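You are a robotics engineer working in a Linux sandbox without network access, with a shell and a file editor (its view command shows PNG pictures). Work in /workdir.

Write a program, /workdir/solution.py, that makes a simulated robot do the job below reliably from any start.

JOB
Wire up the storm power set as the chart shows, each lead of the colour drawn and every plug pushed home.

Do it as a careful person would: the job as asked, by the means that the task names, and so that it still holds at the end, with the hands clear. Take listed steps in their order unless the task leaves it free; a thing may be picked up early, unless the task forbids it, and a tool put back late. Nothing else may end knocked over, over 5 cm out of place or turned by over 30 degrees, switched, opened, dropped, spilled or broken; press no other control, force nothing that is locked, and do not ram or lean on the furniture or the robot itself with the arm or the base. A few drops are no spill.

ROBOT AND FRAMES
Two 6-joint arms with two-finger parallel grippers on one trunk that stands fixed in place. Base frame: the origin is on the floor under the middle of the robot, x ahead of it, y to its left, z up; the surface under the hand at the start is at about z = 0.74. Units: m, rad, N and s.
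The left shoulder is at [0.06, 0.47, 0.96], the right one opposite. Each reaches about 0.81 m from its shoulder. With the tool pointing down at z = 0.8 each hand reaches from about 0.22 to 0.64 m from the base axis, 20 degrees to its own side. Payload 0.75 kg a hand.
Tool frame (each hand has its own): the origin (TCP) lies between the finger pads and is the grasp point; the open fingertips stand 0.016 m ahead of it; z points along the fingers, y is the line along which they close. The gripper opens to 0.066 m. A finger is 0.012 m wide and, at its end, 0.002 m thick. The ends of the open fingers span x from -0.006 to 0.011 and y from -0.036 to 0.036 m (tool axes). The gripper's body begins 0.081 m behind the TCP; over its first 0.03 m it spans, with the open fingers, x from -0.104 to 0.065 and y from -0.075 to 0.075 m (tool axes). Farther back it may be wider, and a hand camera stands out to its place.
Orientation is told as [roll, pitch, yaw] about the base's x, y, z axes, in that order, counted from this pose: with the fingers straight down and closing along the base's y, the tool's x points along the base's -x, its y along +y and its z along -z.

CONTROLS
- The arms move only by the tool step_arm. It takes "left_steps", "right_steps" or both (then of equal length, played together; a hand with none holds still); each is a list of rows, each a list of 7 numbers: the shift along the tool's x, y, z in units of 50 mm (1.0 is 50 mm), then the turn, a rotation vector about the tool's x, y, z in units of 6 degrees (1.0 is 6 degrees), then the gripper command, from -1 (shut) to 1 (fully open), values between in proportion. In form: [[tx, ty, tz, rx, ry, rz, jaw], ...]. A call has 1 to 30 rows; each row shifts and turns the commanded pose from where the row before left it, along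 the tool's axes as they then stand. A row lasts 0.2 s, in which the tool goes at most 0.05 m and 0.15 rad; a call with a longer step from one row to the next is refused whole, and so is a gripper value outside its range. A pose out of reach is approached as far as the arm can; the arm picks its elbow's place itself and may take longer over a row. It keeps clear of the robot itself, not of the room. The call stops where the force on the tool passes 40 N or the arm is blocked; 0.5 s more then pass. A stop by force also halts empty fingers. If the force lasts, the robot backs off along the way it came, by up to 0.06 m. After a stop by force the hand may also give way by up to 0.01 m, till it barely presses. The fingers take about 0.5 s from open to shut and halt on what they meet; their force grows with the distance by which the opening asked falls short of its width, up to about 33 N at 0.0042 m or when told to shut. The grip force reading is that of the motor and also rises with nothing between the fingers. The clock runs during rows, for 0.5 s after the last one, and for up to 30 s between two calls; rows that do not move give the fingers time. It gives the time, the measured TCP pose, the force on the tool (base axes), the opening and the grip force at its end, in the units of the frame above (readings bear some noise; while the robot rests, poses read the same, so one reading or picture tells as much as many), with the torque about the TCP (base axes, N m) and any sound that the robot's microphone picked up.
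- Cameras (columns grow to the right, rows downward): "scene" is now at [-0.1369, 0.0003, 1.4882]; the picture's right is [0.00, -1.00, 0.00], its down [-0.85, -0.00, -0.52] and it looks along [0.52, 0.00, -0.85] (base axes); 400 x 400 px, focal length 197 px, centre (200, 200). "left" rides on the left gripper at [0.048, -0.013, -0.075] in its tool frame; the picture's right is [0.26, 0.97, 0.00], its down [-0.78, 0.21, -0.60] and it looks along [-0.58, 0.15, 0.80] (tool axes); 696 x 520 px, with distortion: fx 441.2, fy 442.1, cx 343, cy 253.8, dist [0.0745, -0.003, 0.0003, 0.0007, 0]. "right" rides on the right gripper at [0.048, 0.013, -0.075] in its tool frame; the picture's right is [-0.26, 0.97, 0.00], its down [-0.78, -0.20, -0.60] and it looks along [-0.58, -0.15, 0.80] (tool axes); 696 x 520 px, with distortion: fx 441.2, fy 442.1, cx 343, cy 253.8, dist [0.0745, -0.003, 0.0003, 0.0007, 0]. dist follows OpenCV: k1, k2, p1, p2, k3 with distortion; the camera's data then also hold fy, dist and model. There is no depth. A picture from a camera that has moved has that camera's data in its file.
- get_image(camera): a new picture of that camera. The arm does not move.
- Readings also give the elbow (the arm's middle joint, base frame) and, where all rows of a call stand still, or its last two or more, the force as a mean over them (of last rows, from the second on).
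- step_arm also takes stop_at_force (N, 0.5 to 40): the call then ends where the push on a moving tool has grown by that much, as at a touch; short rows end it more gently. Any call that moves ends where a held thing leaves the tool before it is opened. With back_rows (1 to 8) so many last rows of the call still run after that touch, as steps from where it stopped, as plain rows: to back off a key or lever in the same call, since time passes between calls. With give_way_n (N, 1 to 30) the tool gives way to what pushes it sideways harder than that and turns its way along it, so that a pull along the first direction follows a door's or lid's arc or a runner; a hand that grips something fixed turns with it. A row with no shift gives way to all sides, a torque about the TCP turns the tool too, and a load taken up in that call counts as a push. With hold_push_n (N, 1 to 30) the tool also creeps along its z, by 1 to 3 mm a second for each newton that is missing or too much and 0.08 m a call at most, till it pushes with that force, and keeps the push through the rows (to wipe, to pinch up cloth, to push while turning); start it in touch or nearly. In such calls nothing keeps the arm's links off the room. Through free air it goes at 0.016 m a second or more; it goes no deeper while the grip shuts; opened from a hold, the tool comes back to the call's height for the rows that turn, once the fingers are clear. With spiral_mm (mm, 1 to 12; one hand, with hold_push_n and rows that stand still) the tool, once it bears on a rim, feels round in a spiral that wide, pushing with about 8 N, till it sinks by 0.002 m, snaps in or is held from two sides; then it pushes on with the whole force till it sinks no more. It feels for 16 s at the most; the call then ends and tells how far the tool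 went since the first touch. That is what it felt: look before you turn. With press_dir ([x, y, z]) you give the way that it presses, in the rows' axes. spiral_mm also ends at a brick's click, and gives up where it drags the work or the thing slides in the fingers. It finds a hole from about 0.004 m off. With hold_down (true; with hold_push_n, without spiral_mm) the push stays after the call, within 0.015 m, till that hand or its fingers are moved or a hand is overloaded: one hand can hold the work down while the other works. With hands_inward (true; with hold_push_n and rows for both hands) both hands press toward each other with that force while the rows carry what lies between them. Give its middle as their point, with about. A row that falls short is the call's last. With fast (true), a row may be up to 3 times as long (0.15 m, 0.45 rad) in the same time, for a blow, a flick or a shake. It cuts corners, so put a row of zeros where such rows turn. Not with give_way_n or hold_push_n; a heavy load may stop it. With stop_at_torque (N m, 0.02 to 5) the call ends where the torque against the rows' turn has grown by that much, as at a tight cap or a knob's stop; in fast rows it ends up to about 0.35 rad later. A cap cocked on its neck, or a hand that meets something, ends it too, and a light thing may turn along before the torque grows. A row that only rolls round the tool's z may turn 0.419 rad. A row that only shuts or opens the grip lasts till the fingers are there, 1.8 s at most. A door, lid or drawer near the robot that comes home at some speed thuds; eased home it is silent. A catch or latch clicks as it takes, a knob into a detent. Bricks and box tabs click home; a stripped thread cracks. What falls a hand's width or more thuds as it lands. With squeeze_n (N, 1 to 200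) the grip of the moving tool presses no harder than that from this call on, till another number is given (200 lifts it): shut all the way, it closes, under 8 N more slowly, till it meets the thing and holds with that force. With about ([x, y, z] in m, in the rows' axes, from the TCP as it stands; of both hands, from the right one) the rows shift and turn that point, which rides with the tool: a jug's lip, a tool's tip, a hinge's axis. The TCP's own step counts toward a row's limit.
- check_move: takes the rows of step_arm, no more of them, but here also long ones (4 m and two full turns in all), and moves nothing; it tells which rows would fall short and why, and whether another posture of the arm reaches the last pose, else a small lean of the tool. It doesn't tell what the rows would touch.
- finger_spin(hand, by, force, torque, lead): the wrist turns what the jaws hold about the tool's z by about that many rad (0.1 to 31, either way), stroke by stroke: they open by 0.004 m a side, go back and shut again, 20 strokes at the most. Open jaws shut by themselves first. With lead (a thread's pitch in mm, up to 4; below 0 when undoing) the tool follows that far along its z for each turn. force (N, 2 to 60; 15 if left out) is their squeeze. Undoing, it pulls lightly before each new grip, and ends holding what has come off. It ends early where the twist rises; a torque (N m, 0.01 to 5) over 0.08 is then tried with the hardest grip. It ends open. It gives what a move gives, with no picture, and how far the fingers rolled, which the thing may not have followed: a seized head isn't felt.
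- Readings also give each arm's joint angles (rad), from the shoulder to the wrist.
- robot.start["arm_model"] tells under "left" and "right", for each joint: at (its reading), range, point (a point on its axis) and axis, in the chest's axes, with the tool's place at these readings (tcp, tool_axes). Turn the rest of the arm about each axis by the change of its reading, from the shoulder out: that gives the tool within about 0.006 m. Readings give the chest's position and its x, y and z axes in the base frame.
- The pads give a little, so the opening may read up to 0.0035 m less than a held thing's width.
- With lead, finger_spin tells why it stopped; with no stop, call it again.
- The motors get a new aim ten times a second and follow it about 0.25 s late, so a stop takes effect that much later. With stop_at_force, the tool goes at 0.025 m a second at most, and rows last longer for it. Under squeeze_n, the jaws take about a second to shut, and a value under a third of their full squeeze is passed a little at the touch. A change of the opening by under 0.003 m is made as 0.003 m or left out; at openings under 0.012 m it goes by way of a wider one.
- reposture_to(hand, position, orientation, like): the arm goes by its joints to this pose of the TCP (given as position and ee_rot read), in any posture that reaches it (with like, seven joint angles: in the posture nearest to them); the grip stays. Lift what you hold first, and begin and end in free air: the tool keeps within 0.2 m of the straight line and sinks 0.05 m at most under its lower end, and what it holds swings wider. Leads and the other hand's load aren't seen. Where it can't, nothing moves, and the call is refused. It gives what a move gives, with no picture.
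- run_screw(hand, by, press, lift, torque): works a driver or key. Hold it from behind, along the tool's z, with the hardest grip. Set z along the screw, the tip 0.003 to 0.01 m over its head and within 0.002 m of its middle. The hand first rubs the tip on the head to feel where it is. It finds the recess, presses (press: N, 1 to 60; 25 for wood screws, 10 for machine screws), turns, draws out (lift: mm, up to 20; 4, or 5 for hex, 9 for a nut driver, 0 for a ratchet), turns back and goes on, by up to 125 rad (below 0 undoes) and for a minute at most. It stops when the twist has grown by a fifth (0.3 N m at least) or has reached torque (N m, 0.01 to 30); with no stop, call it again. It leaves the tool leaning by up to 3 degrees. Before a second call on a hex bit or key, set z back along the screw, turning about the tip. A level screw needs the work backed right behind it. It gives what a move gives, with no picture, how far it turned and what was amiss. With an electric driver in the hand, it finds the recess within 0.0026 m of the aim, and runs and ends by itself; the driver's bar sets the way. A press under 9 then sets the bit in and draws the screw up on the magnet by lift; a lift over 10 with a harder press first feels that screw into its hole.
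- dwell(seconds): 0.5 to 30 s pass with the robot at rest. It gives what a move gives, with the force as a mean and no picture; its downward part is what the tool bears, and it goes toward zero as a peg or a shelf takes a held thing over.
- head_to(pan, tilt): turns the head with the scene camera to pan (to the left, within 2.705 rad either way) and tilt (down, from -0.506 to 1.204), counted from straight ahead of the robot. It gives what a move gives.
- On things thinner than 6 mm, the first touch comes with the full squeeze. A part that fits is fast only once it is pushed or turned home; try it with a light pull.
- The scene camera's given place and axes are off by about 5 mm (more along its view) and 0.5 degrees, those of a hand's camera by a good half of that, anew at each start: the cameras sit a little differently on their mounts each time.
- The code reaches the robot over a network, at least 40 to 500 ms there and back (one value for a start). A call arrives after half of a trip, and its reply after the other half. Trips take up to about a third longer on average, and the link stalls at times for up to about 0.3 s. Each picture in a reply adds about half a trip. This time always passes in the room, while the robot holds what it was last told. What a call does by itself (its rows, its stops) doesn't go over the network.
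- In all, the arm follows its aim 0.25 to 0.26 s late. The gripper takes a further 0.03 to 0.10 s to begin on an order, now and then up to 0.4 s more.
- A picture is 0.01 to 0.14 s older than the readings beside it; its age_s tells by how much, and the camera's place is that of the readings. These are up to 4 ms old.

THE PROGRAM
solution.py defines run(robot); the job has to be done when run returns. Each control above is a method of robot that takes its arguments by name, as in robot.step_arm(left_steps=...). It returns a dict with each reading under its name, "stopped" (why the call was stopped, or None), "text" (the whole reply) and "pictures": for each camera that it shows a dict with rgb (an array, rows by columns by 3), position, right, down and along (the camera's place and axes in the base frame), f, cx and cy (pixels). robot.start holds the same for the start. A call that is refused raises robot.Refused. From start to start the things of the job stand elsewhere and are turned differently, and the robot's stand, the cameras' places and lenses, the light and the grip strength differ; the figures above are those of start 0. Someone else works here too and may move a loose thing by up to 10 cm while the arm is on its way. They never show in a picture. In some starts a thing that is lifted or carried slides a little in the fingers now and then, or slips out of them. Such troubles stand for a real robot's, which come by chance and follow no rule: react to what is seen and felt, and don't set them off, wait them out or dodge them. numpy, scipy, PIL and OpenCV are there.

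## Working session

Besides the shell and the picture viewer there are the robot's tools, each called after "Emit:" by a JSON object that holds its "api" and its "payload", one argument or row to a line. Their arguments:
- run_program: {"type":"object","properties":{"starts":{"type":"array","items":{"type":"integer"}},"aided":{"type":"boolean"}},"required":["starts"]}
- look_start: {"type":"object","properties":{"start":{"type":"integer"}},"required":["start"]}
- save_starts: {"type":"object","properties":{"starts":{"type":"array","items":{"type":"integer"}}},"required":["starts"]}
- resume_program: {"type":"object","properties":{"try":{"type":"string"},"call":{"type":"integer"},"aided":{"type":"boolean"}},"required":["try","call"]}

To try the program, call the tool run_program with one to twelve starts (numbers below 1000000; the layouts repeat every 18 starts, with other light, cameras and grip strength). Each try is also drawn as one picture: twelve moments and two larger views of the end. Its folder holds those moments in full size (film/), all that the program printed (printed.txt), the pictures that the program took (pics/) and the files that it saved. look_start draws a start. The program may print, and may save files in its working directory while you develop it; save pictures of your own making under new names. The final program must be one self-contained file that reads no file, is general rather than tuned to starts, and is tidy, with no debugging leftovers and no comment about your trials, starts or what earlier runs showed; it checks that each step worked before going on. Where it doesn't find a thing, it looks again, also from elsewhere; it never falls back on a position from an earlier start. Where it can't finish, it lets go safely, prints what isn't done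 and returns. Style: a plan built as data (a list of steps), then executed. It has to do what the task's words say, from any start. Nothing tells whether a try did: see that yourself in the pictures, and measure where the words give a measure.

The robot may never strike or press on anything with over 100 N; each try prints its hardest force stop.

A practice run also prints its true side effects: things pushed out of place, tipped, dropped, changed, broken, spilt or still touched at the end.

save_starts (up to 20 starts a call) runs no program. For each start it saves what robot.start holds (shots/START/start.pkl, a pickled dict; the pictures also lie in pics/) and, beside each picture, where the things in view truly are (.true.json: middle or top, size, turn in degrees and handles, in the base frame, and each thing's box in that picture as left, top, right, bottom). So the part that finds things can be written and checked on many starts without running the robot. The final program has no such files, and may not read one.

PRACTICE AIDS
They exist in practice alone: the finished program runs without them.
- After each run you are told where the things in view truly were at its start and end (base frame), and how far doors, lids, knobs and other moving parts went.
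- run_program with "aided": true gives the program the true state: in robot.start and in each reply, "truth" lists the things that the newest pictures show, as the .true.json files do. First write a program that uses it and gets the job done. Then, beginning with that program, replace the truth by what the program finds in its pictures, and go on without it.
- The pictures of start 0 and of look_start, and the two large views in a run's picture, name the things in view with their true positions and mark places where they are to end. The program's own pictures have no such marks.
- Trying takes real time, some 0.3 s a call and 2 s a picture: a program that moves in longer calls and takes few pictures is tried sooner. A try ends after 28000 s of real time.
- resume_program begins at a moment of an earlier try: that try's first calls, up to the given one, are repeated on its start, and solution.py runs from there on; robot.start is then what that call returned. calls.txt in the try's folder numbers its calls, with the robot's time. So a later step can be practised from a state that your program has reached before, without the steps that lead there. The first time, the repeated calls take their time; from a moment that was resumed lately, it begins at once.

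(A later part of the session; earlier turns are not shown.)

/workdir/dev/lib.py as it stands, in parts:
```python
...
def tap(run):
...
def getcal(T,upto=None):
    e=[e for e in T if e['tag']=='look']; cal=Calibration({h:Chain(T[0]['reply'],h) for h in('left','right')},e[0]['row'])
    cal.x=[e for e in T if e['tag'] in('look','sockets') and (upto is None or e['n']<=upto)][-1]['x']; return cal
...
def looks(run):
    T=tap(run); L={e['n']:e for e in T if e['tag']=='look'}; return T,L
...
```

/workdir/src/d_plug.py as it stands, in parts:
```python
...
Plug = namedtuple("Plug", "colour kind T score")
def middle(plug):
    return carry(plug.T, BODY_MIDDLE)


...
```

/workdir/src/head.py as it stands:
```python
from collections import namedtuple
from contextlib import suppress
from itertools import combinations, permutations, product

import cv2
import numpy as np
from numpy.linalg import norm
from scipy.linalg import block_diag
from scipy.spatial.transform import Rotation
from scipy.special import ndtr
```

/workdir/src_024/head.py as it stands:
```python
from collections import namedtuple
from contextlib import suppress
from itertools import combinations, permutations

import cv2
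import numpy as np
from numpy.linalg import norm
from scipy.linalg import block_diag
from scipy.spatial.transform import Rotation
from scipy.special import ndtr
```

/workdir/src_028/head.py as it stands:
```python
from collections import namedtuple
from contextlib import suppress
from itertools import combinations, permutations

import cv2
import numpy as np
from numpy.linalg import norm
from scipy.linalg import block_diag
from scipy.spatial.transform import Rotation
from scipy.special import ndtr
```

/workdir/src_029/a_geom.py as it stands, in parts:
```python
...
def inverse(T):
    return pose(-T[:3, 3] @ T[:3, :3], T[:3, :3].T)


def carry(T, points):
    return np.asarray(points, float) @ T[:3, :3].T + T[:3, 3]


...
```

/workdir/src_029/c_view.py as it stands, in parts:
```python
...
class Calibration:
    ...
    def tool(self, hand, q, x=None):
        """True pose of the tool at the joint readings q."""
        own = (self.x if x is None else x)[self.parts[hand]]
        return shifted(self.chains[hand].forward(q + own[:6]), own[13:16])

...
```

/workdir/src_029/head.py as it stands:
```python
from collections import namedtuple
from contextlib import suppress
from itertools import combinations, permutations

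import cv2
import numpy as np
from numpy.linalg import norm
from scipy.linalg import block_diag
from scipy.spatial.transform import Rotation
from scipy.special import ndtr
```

View /workdir/v/a.png

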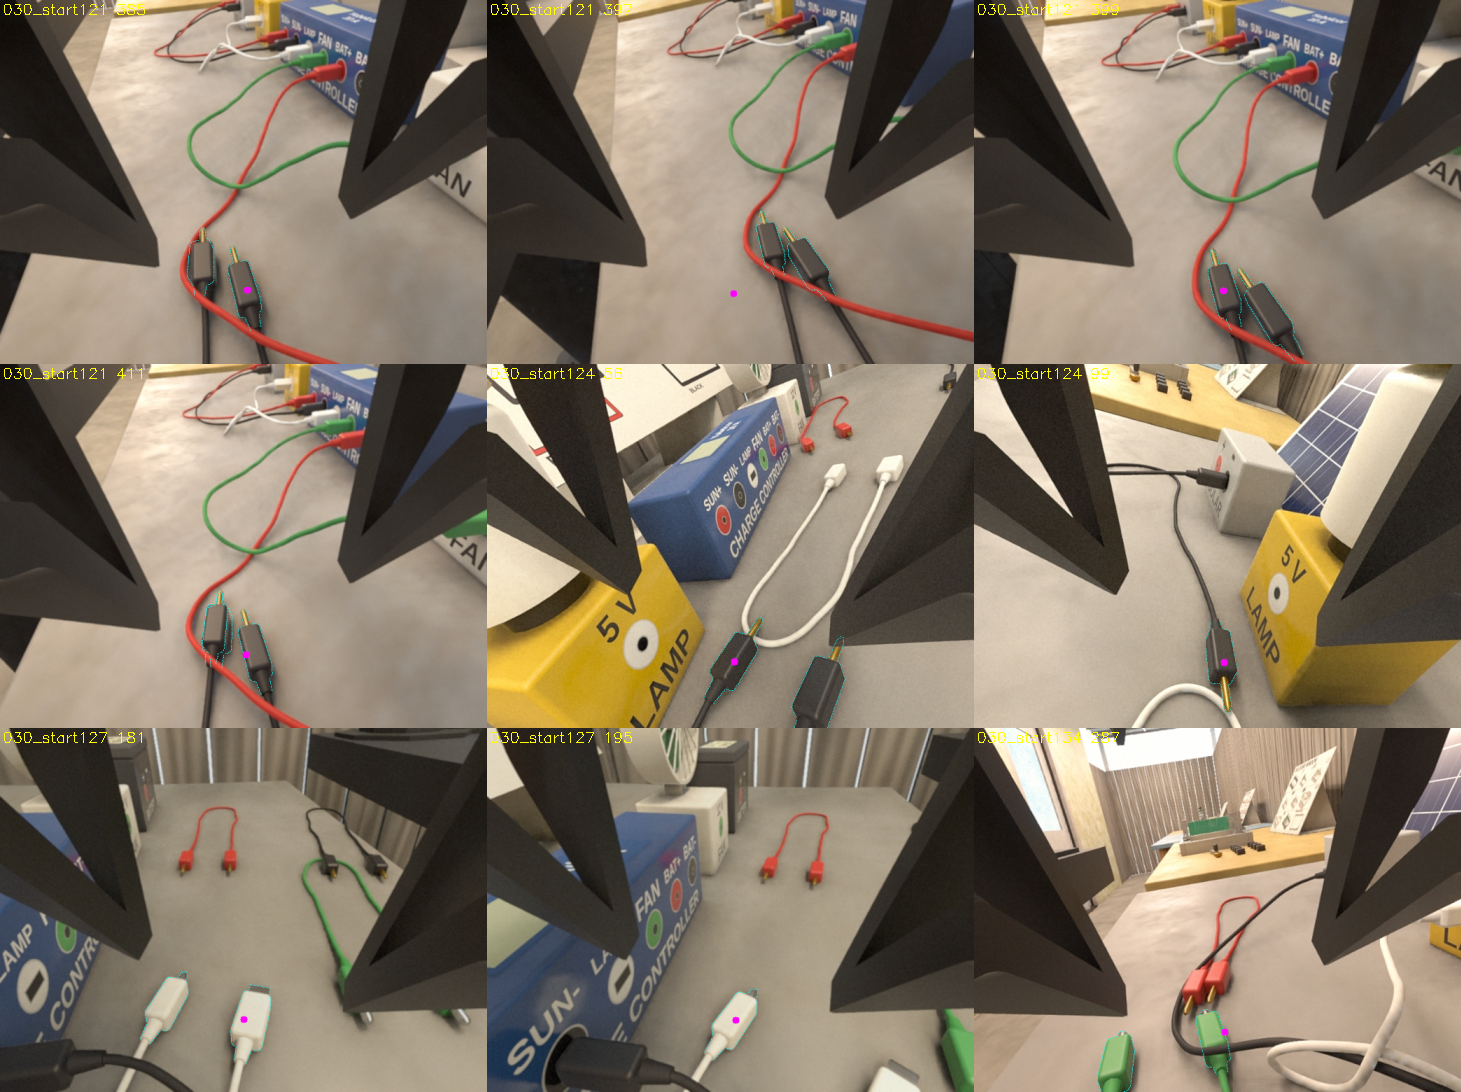

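```bash
cd /workdir; cat > dev/t75.py <<'EOF'
# t75.py RUN START a b: tool track of calls
from lib import *
r=f'{sys.argv[1]}_start{sys.argv[2]}'; T=tap(r); a,b=map(int,sys.argv[3:5]); cal=getcal(T,b)
for e in T:
    if a<=e['n']<=b:
        if e['tag']=='call' and e['m']=='step_arm':
            h='left' if 'left_steps' in e['k'] else 'right'; R=e['reply']; rows=np.array(e['k'][h+'_steps'])
            print(e['n'],'rows',len(rows),rows[:,:3].sum(0)*50,'p',np.array(R[h+'_position'])*1e3,'F',R[h+'_contact_force'],'w',R[h+'_grip_width'],(R['stopped'] or '')[:20])
        if e['tag']=='follow':
            h=e['hand']; G=cal.tool(h,e['path'][-1]); print('     miss (tool axes)',(inverse(G)@cal.tool(h,e['q']))[:3,3]*1e3,'dq',(e['q']-e['path'][-1])*1e3,'way',e['way'].astype(int),'step',(e['path'][-1]-e['before'])*1e3)
EOF
python3 dev/t75.py 030 121 384 391;python3 dev/t75.py 030 121 400 405; python3 dev/t75.py 030 124 100 106
```

```text
384 rows 24 [ 226.03 -116.44    9.24] p [ 338.8 -382.8  832.4] F [5.1, 1.9, -1.7] w 0.066 
     miss (tool axes) [-0.17 -1.03  1.29] dq [ 0.99  6.23 -2.39  2.8  -4.24 -1.87] way [-1 -1  1  1 -1 -1] step [ -739.68  -387.62   831.75   697.5   -250.79 -2754.46]
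386 rows 3 [0. 0. 0.] p [ 337.7 -383.8  832. ] F [2.3, 0.2, -3.0] w 0.0017 
387 rows 4 [-2.49  7.13 50.04] p [ 338.3 -369.7  793.5] F [2.3, -0.2, 3.0] w 0.0017 
     miss (tool axes) [-0.19 -1.81 -1.99] dq [ 3.03 -9.21  1.78 -9.21 -8.53  7.  ] way [ 1  1  1  1 -1 -1] step [ 23.92  71.01   5.45  58.41 -71.06 -45.56]
388 rows 3 [-1.87 -4.48 10.84] p [ 336.1 -365.5  780.6] F [-3.9, -1.4, 3.0] w 0.0017 
     miss (tool axes) [-0.97  0.13  0.29] dq [-0.11  1.5  -0.75  9.69  2.52 -9.63] way [ 1  1 -1  1 -1 -1] step [  7.51  47.57  -0.93  44.47 -27.88 -37.4 ]
389 rows 2 [0.37 0.27 7.98] p [ 336.8 -364.1  773.4] F [-3.5, -1.1, 3.2] w 0.0017 
     miss (tool axes) [-0.41 -0.69 -0.45] dq [ -3.11  -0.24  -1.38   9.04   3.05 -11.12] way [ 1  1 -1  1 -1 -1] step [  7.75  26.9    0.34  18.83 -28.05 -15.27]
390 rows 3 [0. 0. 0.] p [ 337.9 -364.2  773.1] F [-3.5, -1.2, 1.4] w 0.0166 
391 rows 3 [ 1.64  7.89 18.96] p [ 339.1 -362.2  768.9] F [-2.0, -0.7, 6.8] w 0.017 stopped in row 3 (ri
400 rows 3 [0. 0. 0.] p [ 316.7 -356.8  833. ] F [4.0, 0.7, -2.5] w 0.0012 
401 rows 5 [-4.58 -1.9  48.2 ] p [ 321.  -342.6  792.3] F [-3.9, -1.4, 2.4] w 0.0012 
     miss (tool axes) [ 0.06 -0.9  -0.35] dq [  0.69   0.48  -4.49 -13.54   3.45  15.77] way [ 1  1 -1  1 -1 -1] step [ 25.1   82.11  -3.87  69.   -74.51 -58.38]
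402 rows 3 [ 3.38  7.61 12.87] p [ 320.8 -338.9  781.8] F [2.7, -0.1, 3.3] w 0.0012 
     miss (tool axes) [-0.77 -0.42 -0.4 ] dq [ 2.06 -0.97 -2.8  -6.53  2.51  2.8 ] way [ 1  1  1  1 -1 -1] step [  9.61  41.6    3.02  60.72 -40.   -58.1 ]
403 rows 2 [0.58 0.71 8.26] p [ 320.1 -337.6  773.2] F [-0.6, 0.1, 2.9] w 0.0012 
     miss (tool axes) [0.22 0.27 0.1 ] dq [-0.    0.15  0.67 -0.36 -0.21 -5.45] way [ 1  1  1  1 -1 -1] step [  5.37  31.96   0.66  45.37 -27.79 -38.02]
404 rows 3 [0. 0. 0.] p [ 319.7 -337.7  773. ] F [1.5, -0.2, 2.0] w 0.0173 
405 rows 4 [-3.29 -5.33 15.92] p [ 322.8 -330.1  768.6] F [0.5, 1.9, 4.1] w 0.0173 stopped in row 4 (ri
100 rows 3 [0. 0. 0.] p [479.7  61.7 825.4] F [-2.4, 3.2, 0.6] w 0.002 
101 rows 4 [-8.22 -0.43 44.8 ] p [495.   76.8 786.9] F [-4.7, 5.1, 0.4] w 0.002 
     miss (tool axes) [ 1.28 -0.06  0.16] dq [ 1.11  2.14 -2.6   1.21 -1.67 -1.18] way [-1  1 -1 -1 -1  1] step [-19.64  38.43 -11.5   -0.61 -17.44  32.99]
102 rows 3 [-2.78  4.7  14.69] p [496.5  83.1 775. ] F [-1.6, 1.6, 1.8] w 0.002 
     miss (tool axes) [-0.1   2.85  2.19] dq [0.46 0.03 8.77 0.65 1.11 1.37] way [-1  1  1 -1 -1  1] step [ -9.25  12.11   8.41  -3.9  -19.79   3.01]
103 rows 3 [-0.25 -6.23  2.56] p [502.3  82.6 773.2] F [-4.9, 4.3, 1.5] w 0.002 
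     miss (tool axes) [-0.23 -2.1  -2.38] dq [-0.96 -2.98 -4.04  2.17 -1.3   0.3 ] way [-1  1 -1 -1 -1  1] step [ -6.39  11.09  -6.05  -2.66 -16.03  -0.31]
104 rows 3 [0. 0. 0.] p [502.4  83.3 771. ] F [-6.7, 6.6, 1.7] w 0.021 
105 rows 3 [-2.47  5.85 22.03] p [507.6  85.1 762.7] F [3.3, -4.7, 6.3] w 0.0216 
     miss (tool axes) [ 0.49 -4.16 -7.49] dq [  4.19 -14.37   4.29  -5.8   -9.49  -0.59] way [-1  1  1 -1 -1  1] step [-10.99  23.32   8.73  -5.87 -30.1    3.2 ]
106 rows 3 [0. 0. 0.] p [508.6  86.2 763. ] F [-3.9, 1.4, 10.2] w 0.0148 
```

```bash
cd /workdir; cat > dev/t76.py <<'EOF'
# lateral landing error from truth
from lib import *
A=[]
for d in sorted(glob.glob(f'/workdir/runs/{sys.argv[1]}_start*')):
    r=os.path.basename(d); T,L=looks(r); C={e['n']:e['reply'] for e in T if e['tag']=='call'}; last=None; out={'left':[],'right':[]}
    def true(n,p):
        P=[np.array(t['middle']) for t in C[n].get('truth',[]) if 'plug' in t['name'] and 'middle' in t]
        P=sorted(P,key=lambda x:norm(x-p)); return P[0] if P and norm(P[0]-p)<0.015 else None
    for e in T:
        if e['tag']=='found' and 'wanted' in e and e['plugs']:
            w=Plug(*e['wanted']); p=min([Plug(*p) for p in e['plugs']],key=lambda p:norm(middle(p)-middle(w))); t=true(e['n'],middle(p)); v=L[e['n']]['view']
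            last=None if t is None or p.score<0.8 else (e['n'],(t-middle(p))@v['tool'][:3,1],(t-middle(p))@p.T[:3,1])
        if e['tag']=='held' and last and e['n']-last[0]<16 and e['held'][3]>0.68:
            v=L[e['n']]['view']; p=Plug(*e['held']); t=true(e['n'],carry(v['tool'],middle(p)))
            if t is not None: out[v['hand']].append([last[1]*1e3,carry(inverse(v['tool']),t)[1]*1e3,middle(p)[1]*1e3])
            last=None
    for h,o in out.items():
        o=np.array(o)
        if len(o): print(r[9:],h,len(o),'e1,e2,fit',o.mean(0),'land %.1f +- %.1f'%((o[:,0]-o[:,1]).mean(),(o[:,0]-o[:,1]).std())); A+=[(x[0]-x[1],np.median(o[:,2]),h=='left') for x in o]
A=np.array(A); print('all',A[:,0].std(),'with fit offset',(A[:,0]+A[:,1]).std(),np.polyfit(A[:,1],A[:,0],1),A[A[:,2]>0,0].mean(),A[A[:,2]==0,0].mean())
EOF
python3 dev/t76.py 030
```

```text
Traceback (most recent call last):
  File "/workdir/dev/t76.py", line 20, in <module>
    A=np.array(A); print('all',A[:,0].std(),'with fit offset',(A[:,0]+A[:,1]).std(),np.polyfit(A[:,1],A[:,0],1),A[A[:,2]>0,0].mean(),A[A[:,2]==0,0].mean())
                               ~^^^^^
IndexError: too many indices for array: array is 1-dimensional, but 2 were indexed
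```

```bash
cd /workdir; wc -l src/*; cat src/head.py src/a_geom.py src/b_set.py
```

```text
  137 src/a_geom.py
   58 src/b_set.py
  238 src/c_view.py
  269 src/d_plug.py
  110 src/e_hand.py
  221 src/f_cell.py
  101 src/g_grasp.py
  313 src/h_fetch.py
   11 src/head.py
  218 src/i_insert.py
  104 src/j_review.py
   34 src/z_plan.py
 1814 total
from collections import namedtuple
from contextlib import suppress
from itertools import combinations, permutations, product

import cv2
import numpy as np
from numpy.linalg import norm
from scipy.linalg import block_diag
from scipy.spatial.transform import Rotation
from scipy.special import ndtr

# ---------------------------------------------------------------- rigid poses (4 x 4)

def rot(vector):
    return cv2.Rodrigues(np.asarray(vector, float))[0]


def rotvec(R):
    return Rotation.from_matrix(R).as_rotvec()


def cross(a, b):
    return np.array([a[1] * b[2] - a[2] * b[1], a[2] * b[0] - a[0] * b[2], a[0] * b[1] - a[1] * b[0]])


def pose(p=(0, 0, 0), R=np.eye(3)):
    T = np.eye(4)
    T[:3, :3], T[:3, 3] = R, p
    return T


def nudge(x):
    """Pose from a shift and a rotation vector."""
    return pose(x[:3], rot(x[3:6]))


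def turned(roll=0.0, pitch=0.0, yaw=0.0):
    return rot([0, 0, yaw]) @ rot([0, pitch, 0]) @ rot([roll, 0, 0])


def inverse(T):
    return pose(-T[:3, 3] @ T[:3, :3], T[:3, :3].T)


def carry(T, points):
    return np.asarray(points, float) @ T[:3, :3].T + T[:3, 3]


def shifted(T, by):
    return pose(T[:3, 3] + by, T[:3, :3])


def gap(A, B):
    """Shift and rotation vector, in base axes, that take B to A."""
    return np.r_[A[:3, 3] - B[:3, 3], rotvec(A[:3, :3] @ B[:3, :3].T)]


def blend(A, B, part):
    d = gap(B, A) * part
    return pose(A[:3, 3] + d[:3], rot(d[3:]) @ A[:3, :3])


def squared_up(M):
    u, _, vt = np.linalg.svd(M)
    return u @ vt


def wrap(angle):
    return (angle + np.pi) % (2 * np.pi) - np.pi


def heading(T):
    return np.arctan2(T[1, 0], T[0, 0])


DOWN = np.diag([-1.0, 1.0, -1.0])


def tool_pose(p, tilt=0.0, yaw=0.0, roll=0.0):
    """Fingers down, their tips swung by tilt toward yaw, the hand leaning sideways by roll."""
    return pose(p, turned(roll, 0, yaw) @ rot([0, -tilt, 0]) @ DOWN)


# ---------------------------------------------------------------- kinematics

JOINTS = [0, 1, 3, 4, 5, 6]


class Chain:
    """One arm's joints: waist, shoulder, elbow and a wrist whose three axes meet."""

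    def __init__(self, start, hand):
        model = start["arm_model"][hand]
        chest = pose(start["chest position"], squared_up(np.array(start["chest axes"]).T))
        self.zero = np.array(model["at"], float)[JOINTS]
        self.limits = np.array(model["range"], float)[JOINTS]
        self.points = carry(chest, model["point"])[JOINTS]
        axes = np.array(model["axis"], float)[JOINTS] @ chest[:3, :3].T
        self.axes = axes / np.linalg.norm(axes, axis=1, keepdims=True)
        self.tool = chest @ pose(model["tcp"], squared_up(np.array(model["tool_axes"]).T))
        self.wrist = carry(inverse(self.tool), self.points[4])

    def forward(self, q, jacobian=False):
        R, t, points, axes = np.eye(3), np.zeros(3), [], []
        for point, axis, angle in zip(self.points, self.axes, q - self.zero):
            points.append(R @ point + t)
            axes.append(R @ axis)
            R = R @ rot(axis * angle)
            t = points[-1] - R @ point
        T = pose(t, R) @ self.tool
        if not jacobian:
            return T
        return T, np.vstack([cross(np.transpose(axes), (T[:3, 3] - points).T), np.transpose(axes)])

    def refine(self, T, q, rounds=4, damping=1e-7):
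        """Joint angles near q that give the pose T."""
        weight = np.array([1, 1, 1, 0.2, 0.2, 0.2])
        for _ in range(rounds):
            now, J = self.forward(q, True)
            J = J * weight[:, None]
            q = q + np.linalg.solve(J.T @ J + damping * np.eye(6), J.T @ (gap(T, now) * weight))
        return q

    def solve(self, T):
        """Joint angles for T with the elbow up and the wrist bent down; None out of reach."""
        def angle(axis, a, b):
            return np.arctan2(axis @ cross(a, b), a @ b - (a @ axis) * (b @ axis))

        a, (_, shoulder, elbow, _, wrist, _) = self.axes, self.points
        upper, fore, goal = elbow - shoulder, wrist - elbow, carry(T, self.wrist) - shoulder
        cosine = (goal @ goal - upper @ upper - fore @ fore) / (2 * norm(upper) * norm(fore))
        if abs(cosine) > 0.995:
            return None
        d = np.zeros(6)
        d[0] = angle(a[0], wrist - shoulder, goal)
        d[2] = np.arccos(cosine) - angle(a[2], upper, fore)
        d[1] = angle(a[1], upper + rot(a[2] * d[2]) @ fore, rot(-a[0] * d[0]) @ goal)
        rest = (rot(a[0] * d[0]) @ rot(a[1] * d[1]) @ rot(a[2] * d[2])).T @ T[:3, :3] @ self.tool[:3, :3].T
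        last = rest @ a[5]
        d[3] = angle(a[3], a[5], last)
        d[4] = angle(a[4], a[5], rot(-a[3] * d[3]) @ last)
        d[5] = angle(a[5], a[4], (rot(a[3] * d[3]) @ rot(a[4] * d[4])).T @ rest @ a[4])
        return wrap(self.zero + d)

    def margin(self, q):
        return min(np.min(q - self.limits[:, 0]), np.min(self.limits[:, 1] - q))


# ---------------------------------------------------------------- the power set

# Row axes: origin amid the controller's sockets, x into the devices, y to the left, z up.
Socket = namedtuple("Socket", "device y colour kind")
SOCKETS = {
    "solar +": Socket("solar", 0.405, "red", "banana"),
    "solar -": Socket("solar", 0.365, "black", "banana"),
    "lamp": Socket("lamp", 0.215, "white", "barrel"),
    "SUN+": Socket("controller", 0.10, "red", "banana"),
    "SUN-": Socket("controller", 0.06, "black", "banana"),
    "LAMP": Socket("controller", 0.02, "white", "usb"),
    "FAN": Socket("controller", -0.02, "green", "barrel"),
    "BAT+": Socket("controller", -0.06, "red", "banana"),
    "BAT-": Socket("controller", -0.10, "black", "banana"),
    "fan": Socket("fan", -0.215, "green", "barrel"),
    "battery +": Socket("battery", -0.365, "red", "banana"),
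    "battery -": Socket("battery", -0.405, "black", "banana"),
}
# Of two leads of one colour, one belongs to the left side (1) and one to the right (-1).
Lead = namedtuple("Lead", "colour ends side")
LEADS = [Lead("red", ("SUN+", "solar +"), 1), Lead("black", ("SUN-", "solar -"), 1),
         Lead("white", ("LAMP", "lamp"), 0), Lead("green", ("FAN", "fan"), 0),
         Lead("red", ("BAT+", "battery +"), -1), Lead("black", ("BAT-", "battery -"), -1)]
LEAD_OF = {name: lead for lead in LEADS for name in lead.ends}
LEAD_SPAN = 0.38
SOCKET_HEIGHT = 0.04
TABLE_Z = 0.74
TABLE_SPAN = (-0.33, 0.06), (-0.62, 0.62)
PAINT = {"red": (200, 40, 35), "black": (35, 35, 35), "white": (215, 215, 210), "green": (55, 150, 65),
         "solar": (160, 162, 158), "lamp": (195, 150, 20), "controller": (40, 65, 115),
         "fan": (205, 200, 195), "battery": (45, 45, 48), "hole": (15, 15, 15)}

# Plug axes: origin amid the body's front face, x along the pin, z up.
Kind = namedtuple("Kind", "half_width pin_length pin_half_width pin_half_height")
KINDS = {"banana": Kind(0.0065, 0.016, 0.002, 0.002), "barrel": Kind(0.0065, 0.010, 0.00275, 0.00275),
         "usb": Kind(0.008, 0.009, 0.006, 0.00225)}
BODY_LENGTH, HALF_HEIGHT = 0.028, 0.0065
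BODY_MIDDLE = np.array([-BODY_LENGTH / 2, 0, 0])

# One finger (tool axes, y counted from its pad).
FINGER = np.array([[-0.007, 0, 0.017], [0.007, 0, 0.017], [-0.007, 0.003, 0.017], [0.007, 0.003, 0.017],
                   [-0.022, 0.005, -0.06], [0.027, 0.005, -0.06], [-0.022, 0.03, -0.06], [0.027, 0.03, -0.06]])

# Boxes round the devices: x from, to, y from, to, top (row axes).
DEVICES = np.array([
    [0, 0.045, 0.333, 0.437, 0.034], [0.085, 0.25, 0.28, 0.49, 0.19],
    [0, 0.07, 0.173, 0.257, 0.033], [0.002, 0.07, 0.195, 0.235, 0.13], [0.012, 0.06, 0.181, 0.249, 0.13],
    [0, 0.06, -0.124, 0.124, 0.039], [0.1, 0.35, -0.35, 0.35, 0.36],
    [0, 0.07, -0.257, -0.173, 0.033], [0.016, 0.06, -0.277, -0.153, 0.145], [0.016, 0.06, -0.26, -0.17, 0.17],
    [-0.001, 0.065, -0.462, -0.309, 0.064]])

# Boxes round the gripper's rail, wrist, cameras and camera arm: from, to along the tool's x, y, z.
HAND_BOXES = [
    [-0.03, 0.03, -0.075, 0.075, -0.105, -0.078], [-0.035, 0.035, -0.035, 0.035, -0.23, -0.105],
    [0.03, 0.065, -0.03, 0.03, -0.1, -0.072], [-0.104, -0.06, -0.025, 0.025, -0.14, -0.099],
    [-0.115, -0.104, -0.025, 0.025, -0.143, -0.12], [-0.06, -0.035, -0.025, 0.025, -0.135, -0.105]]
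```

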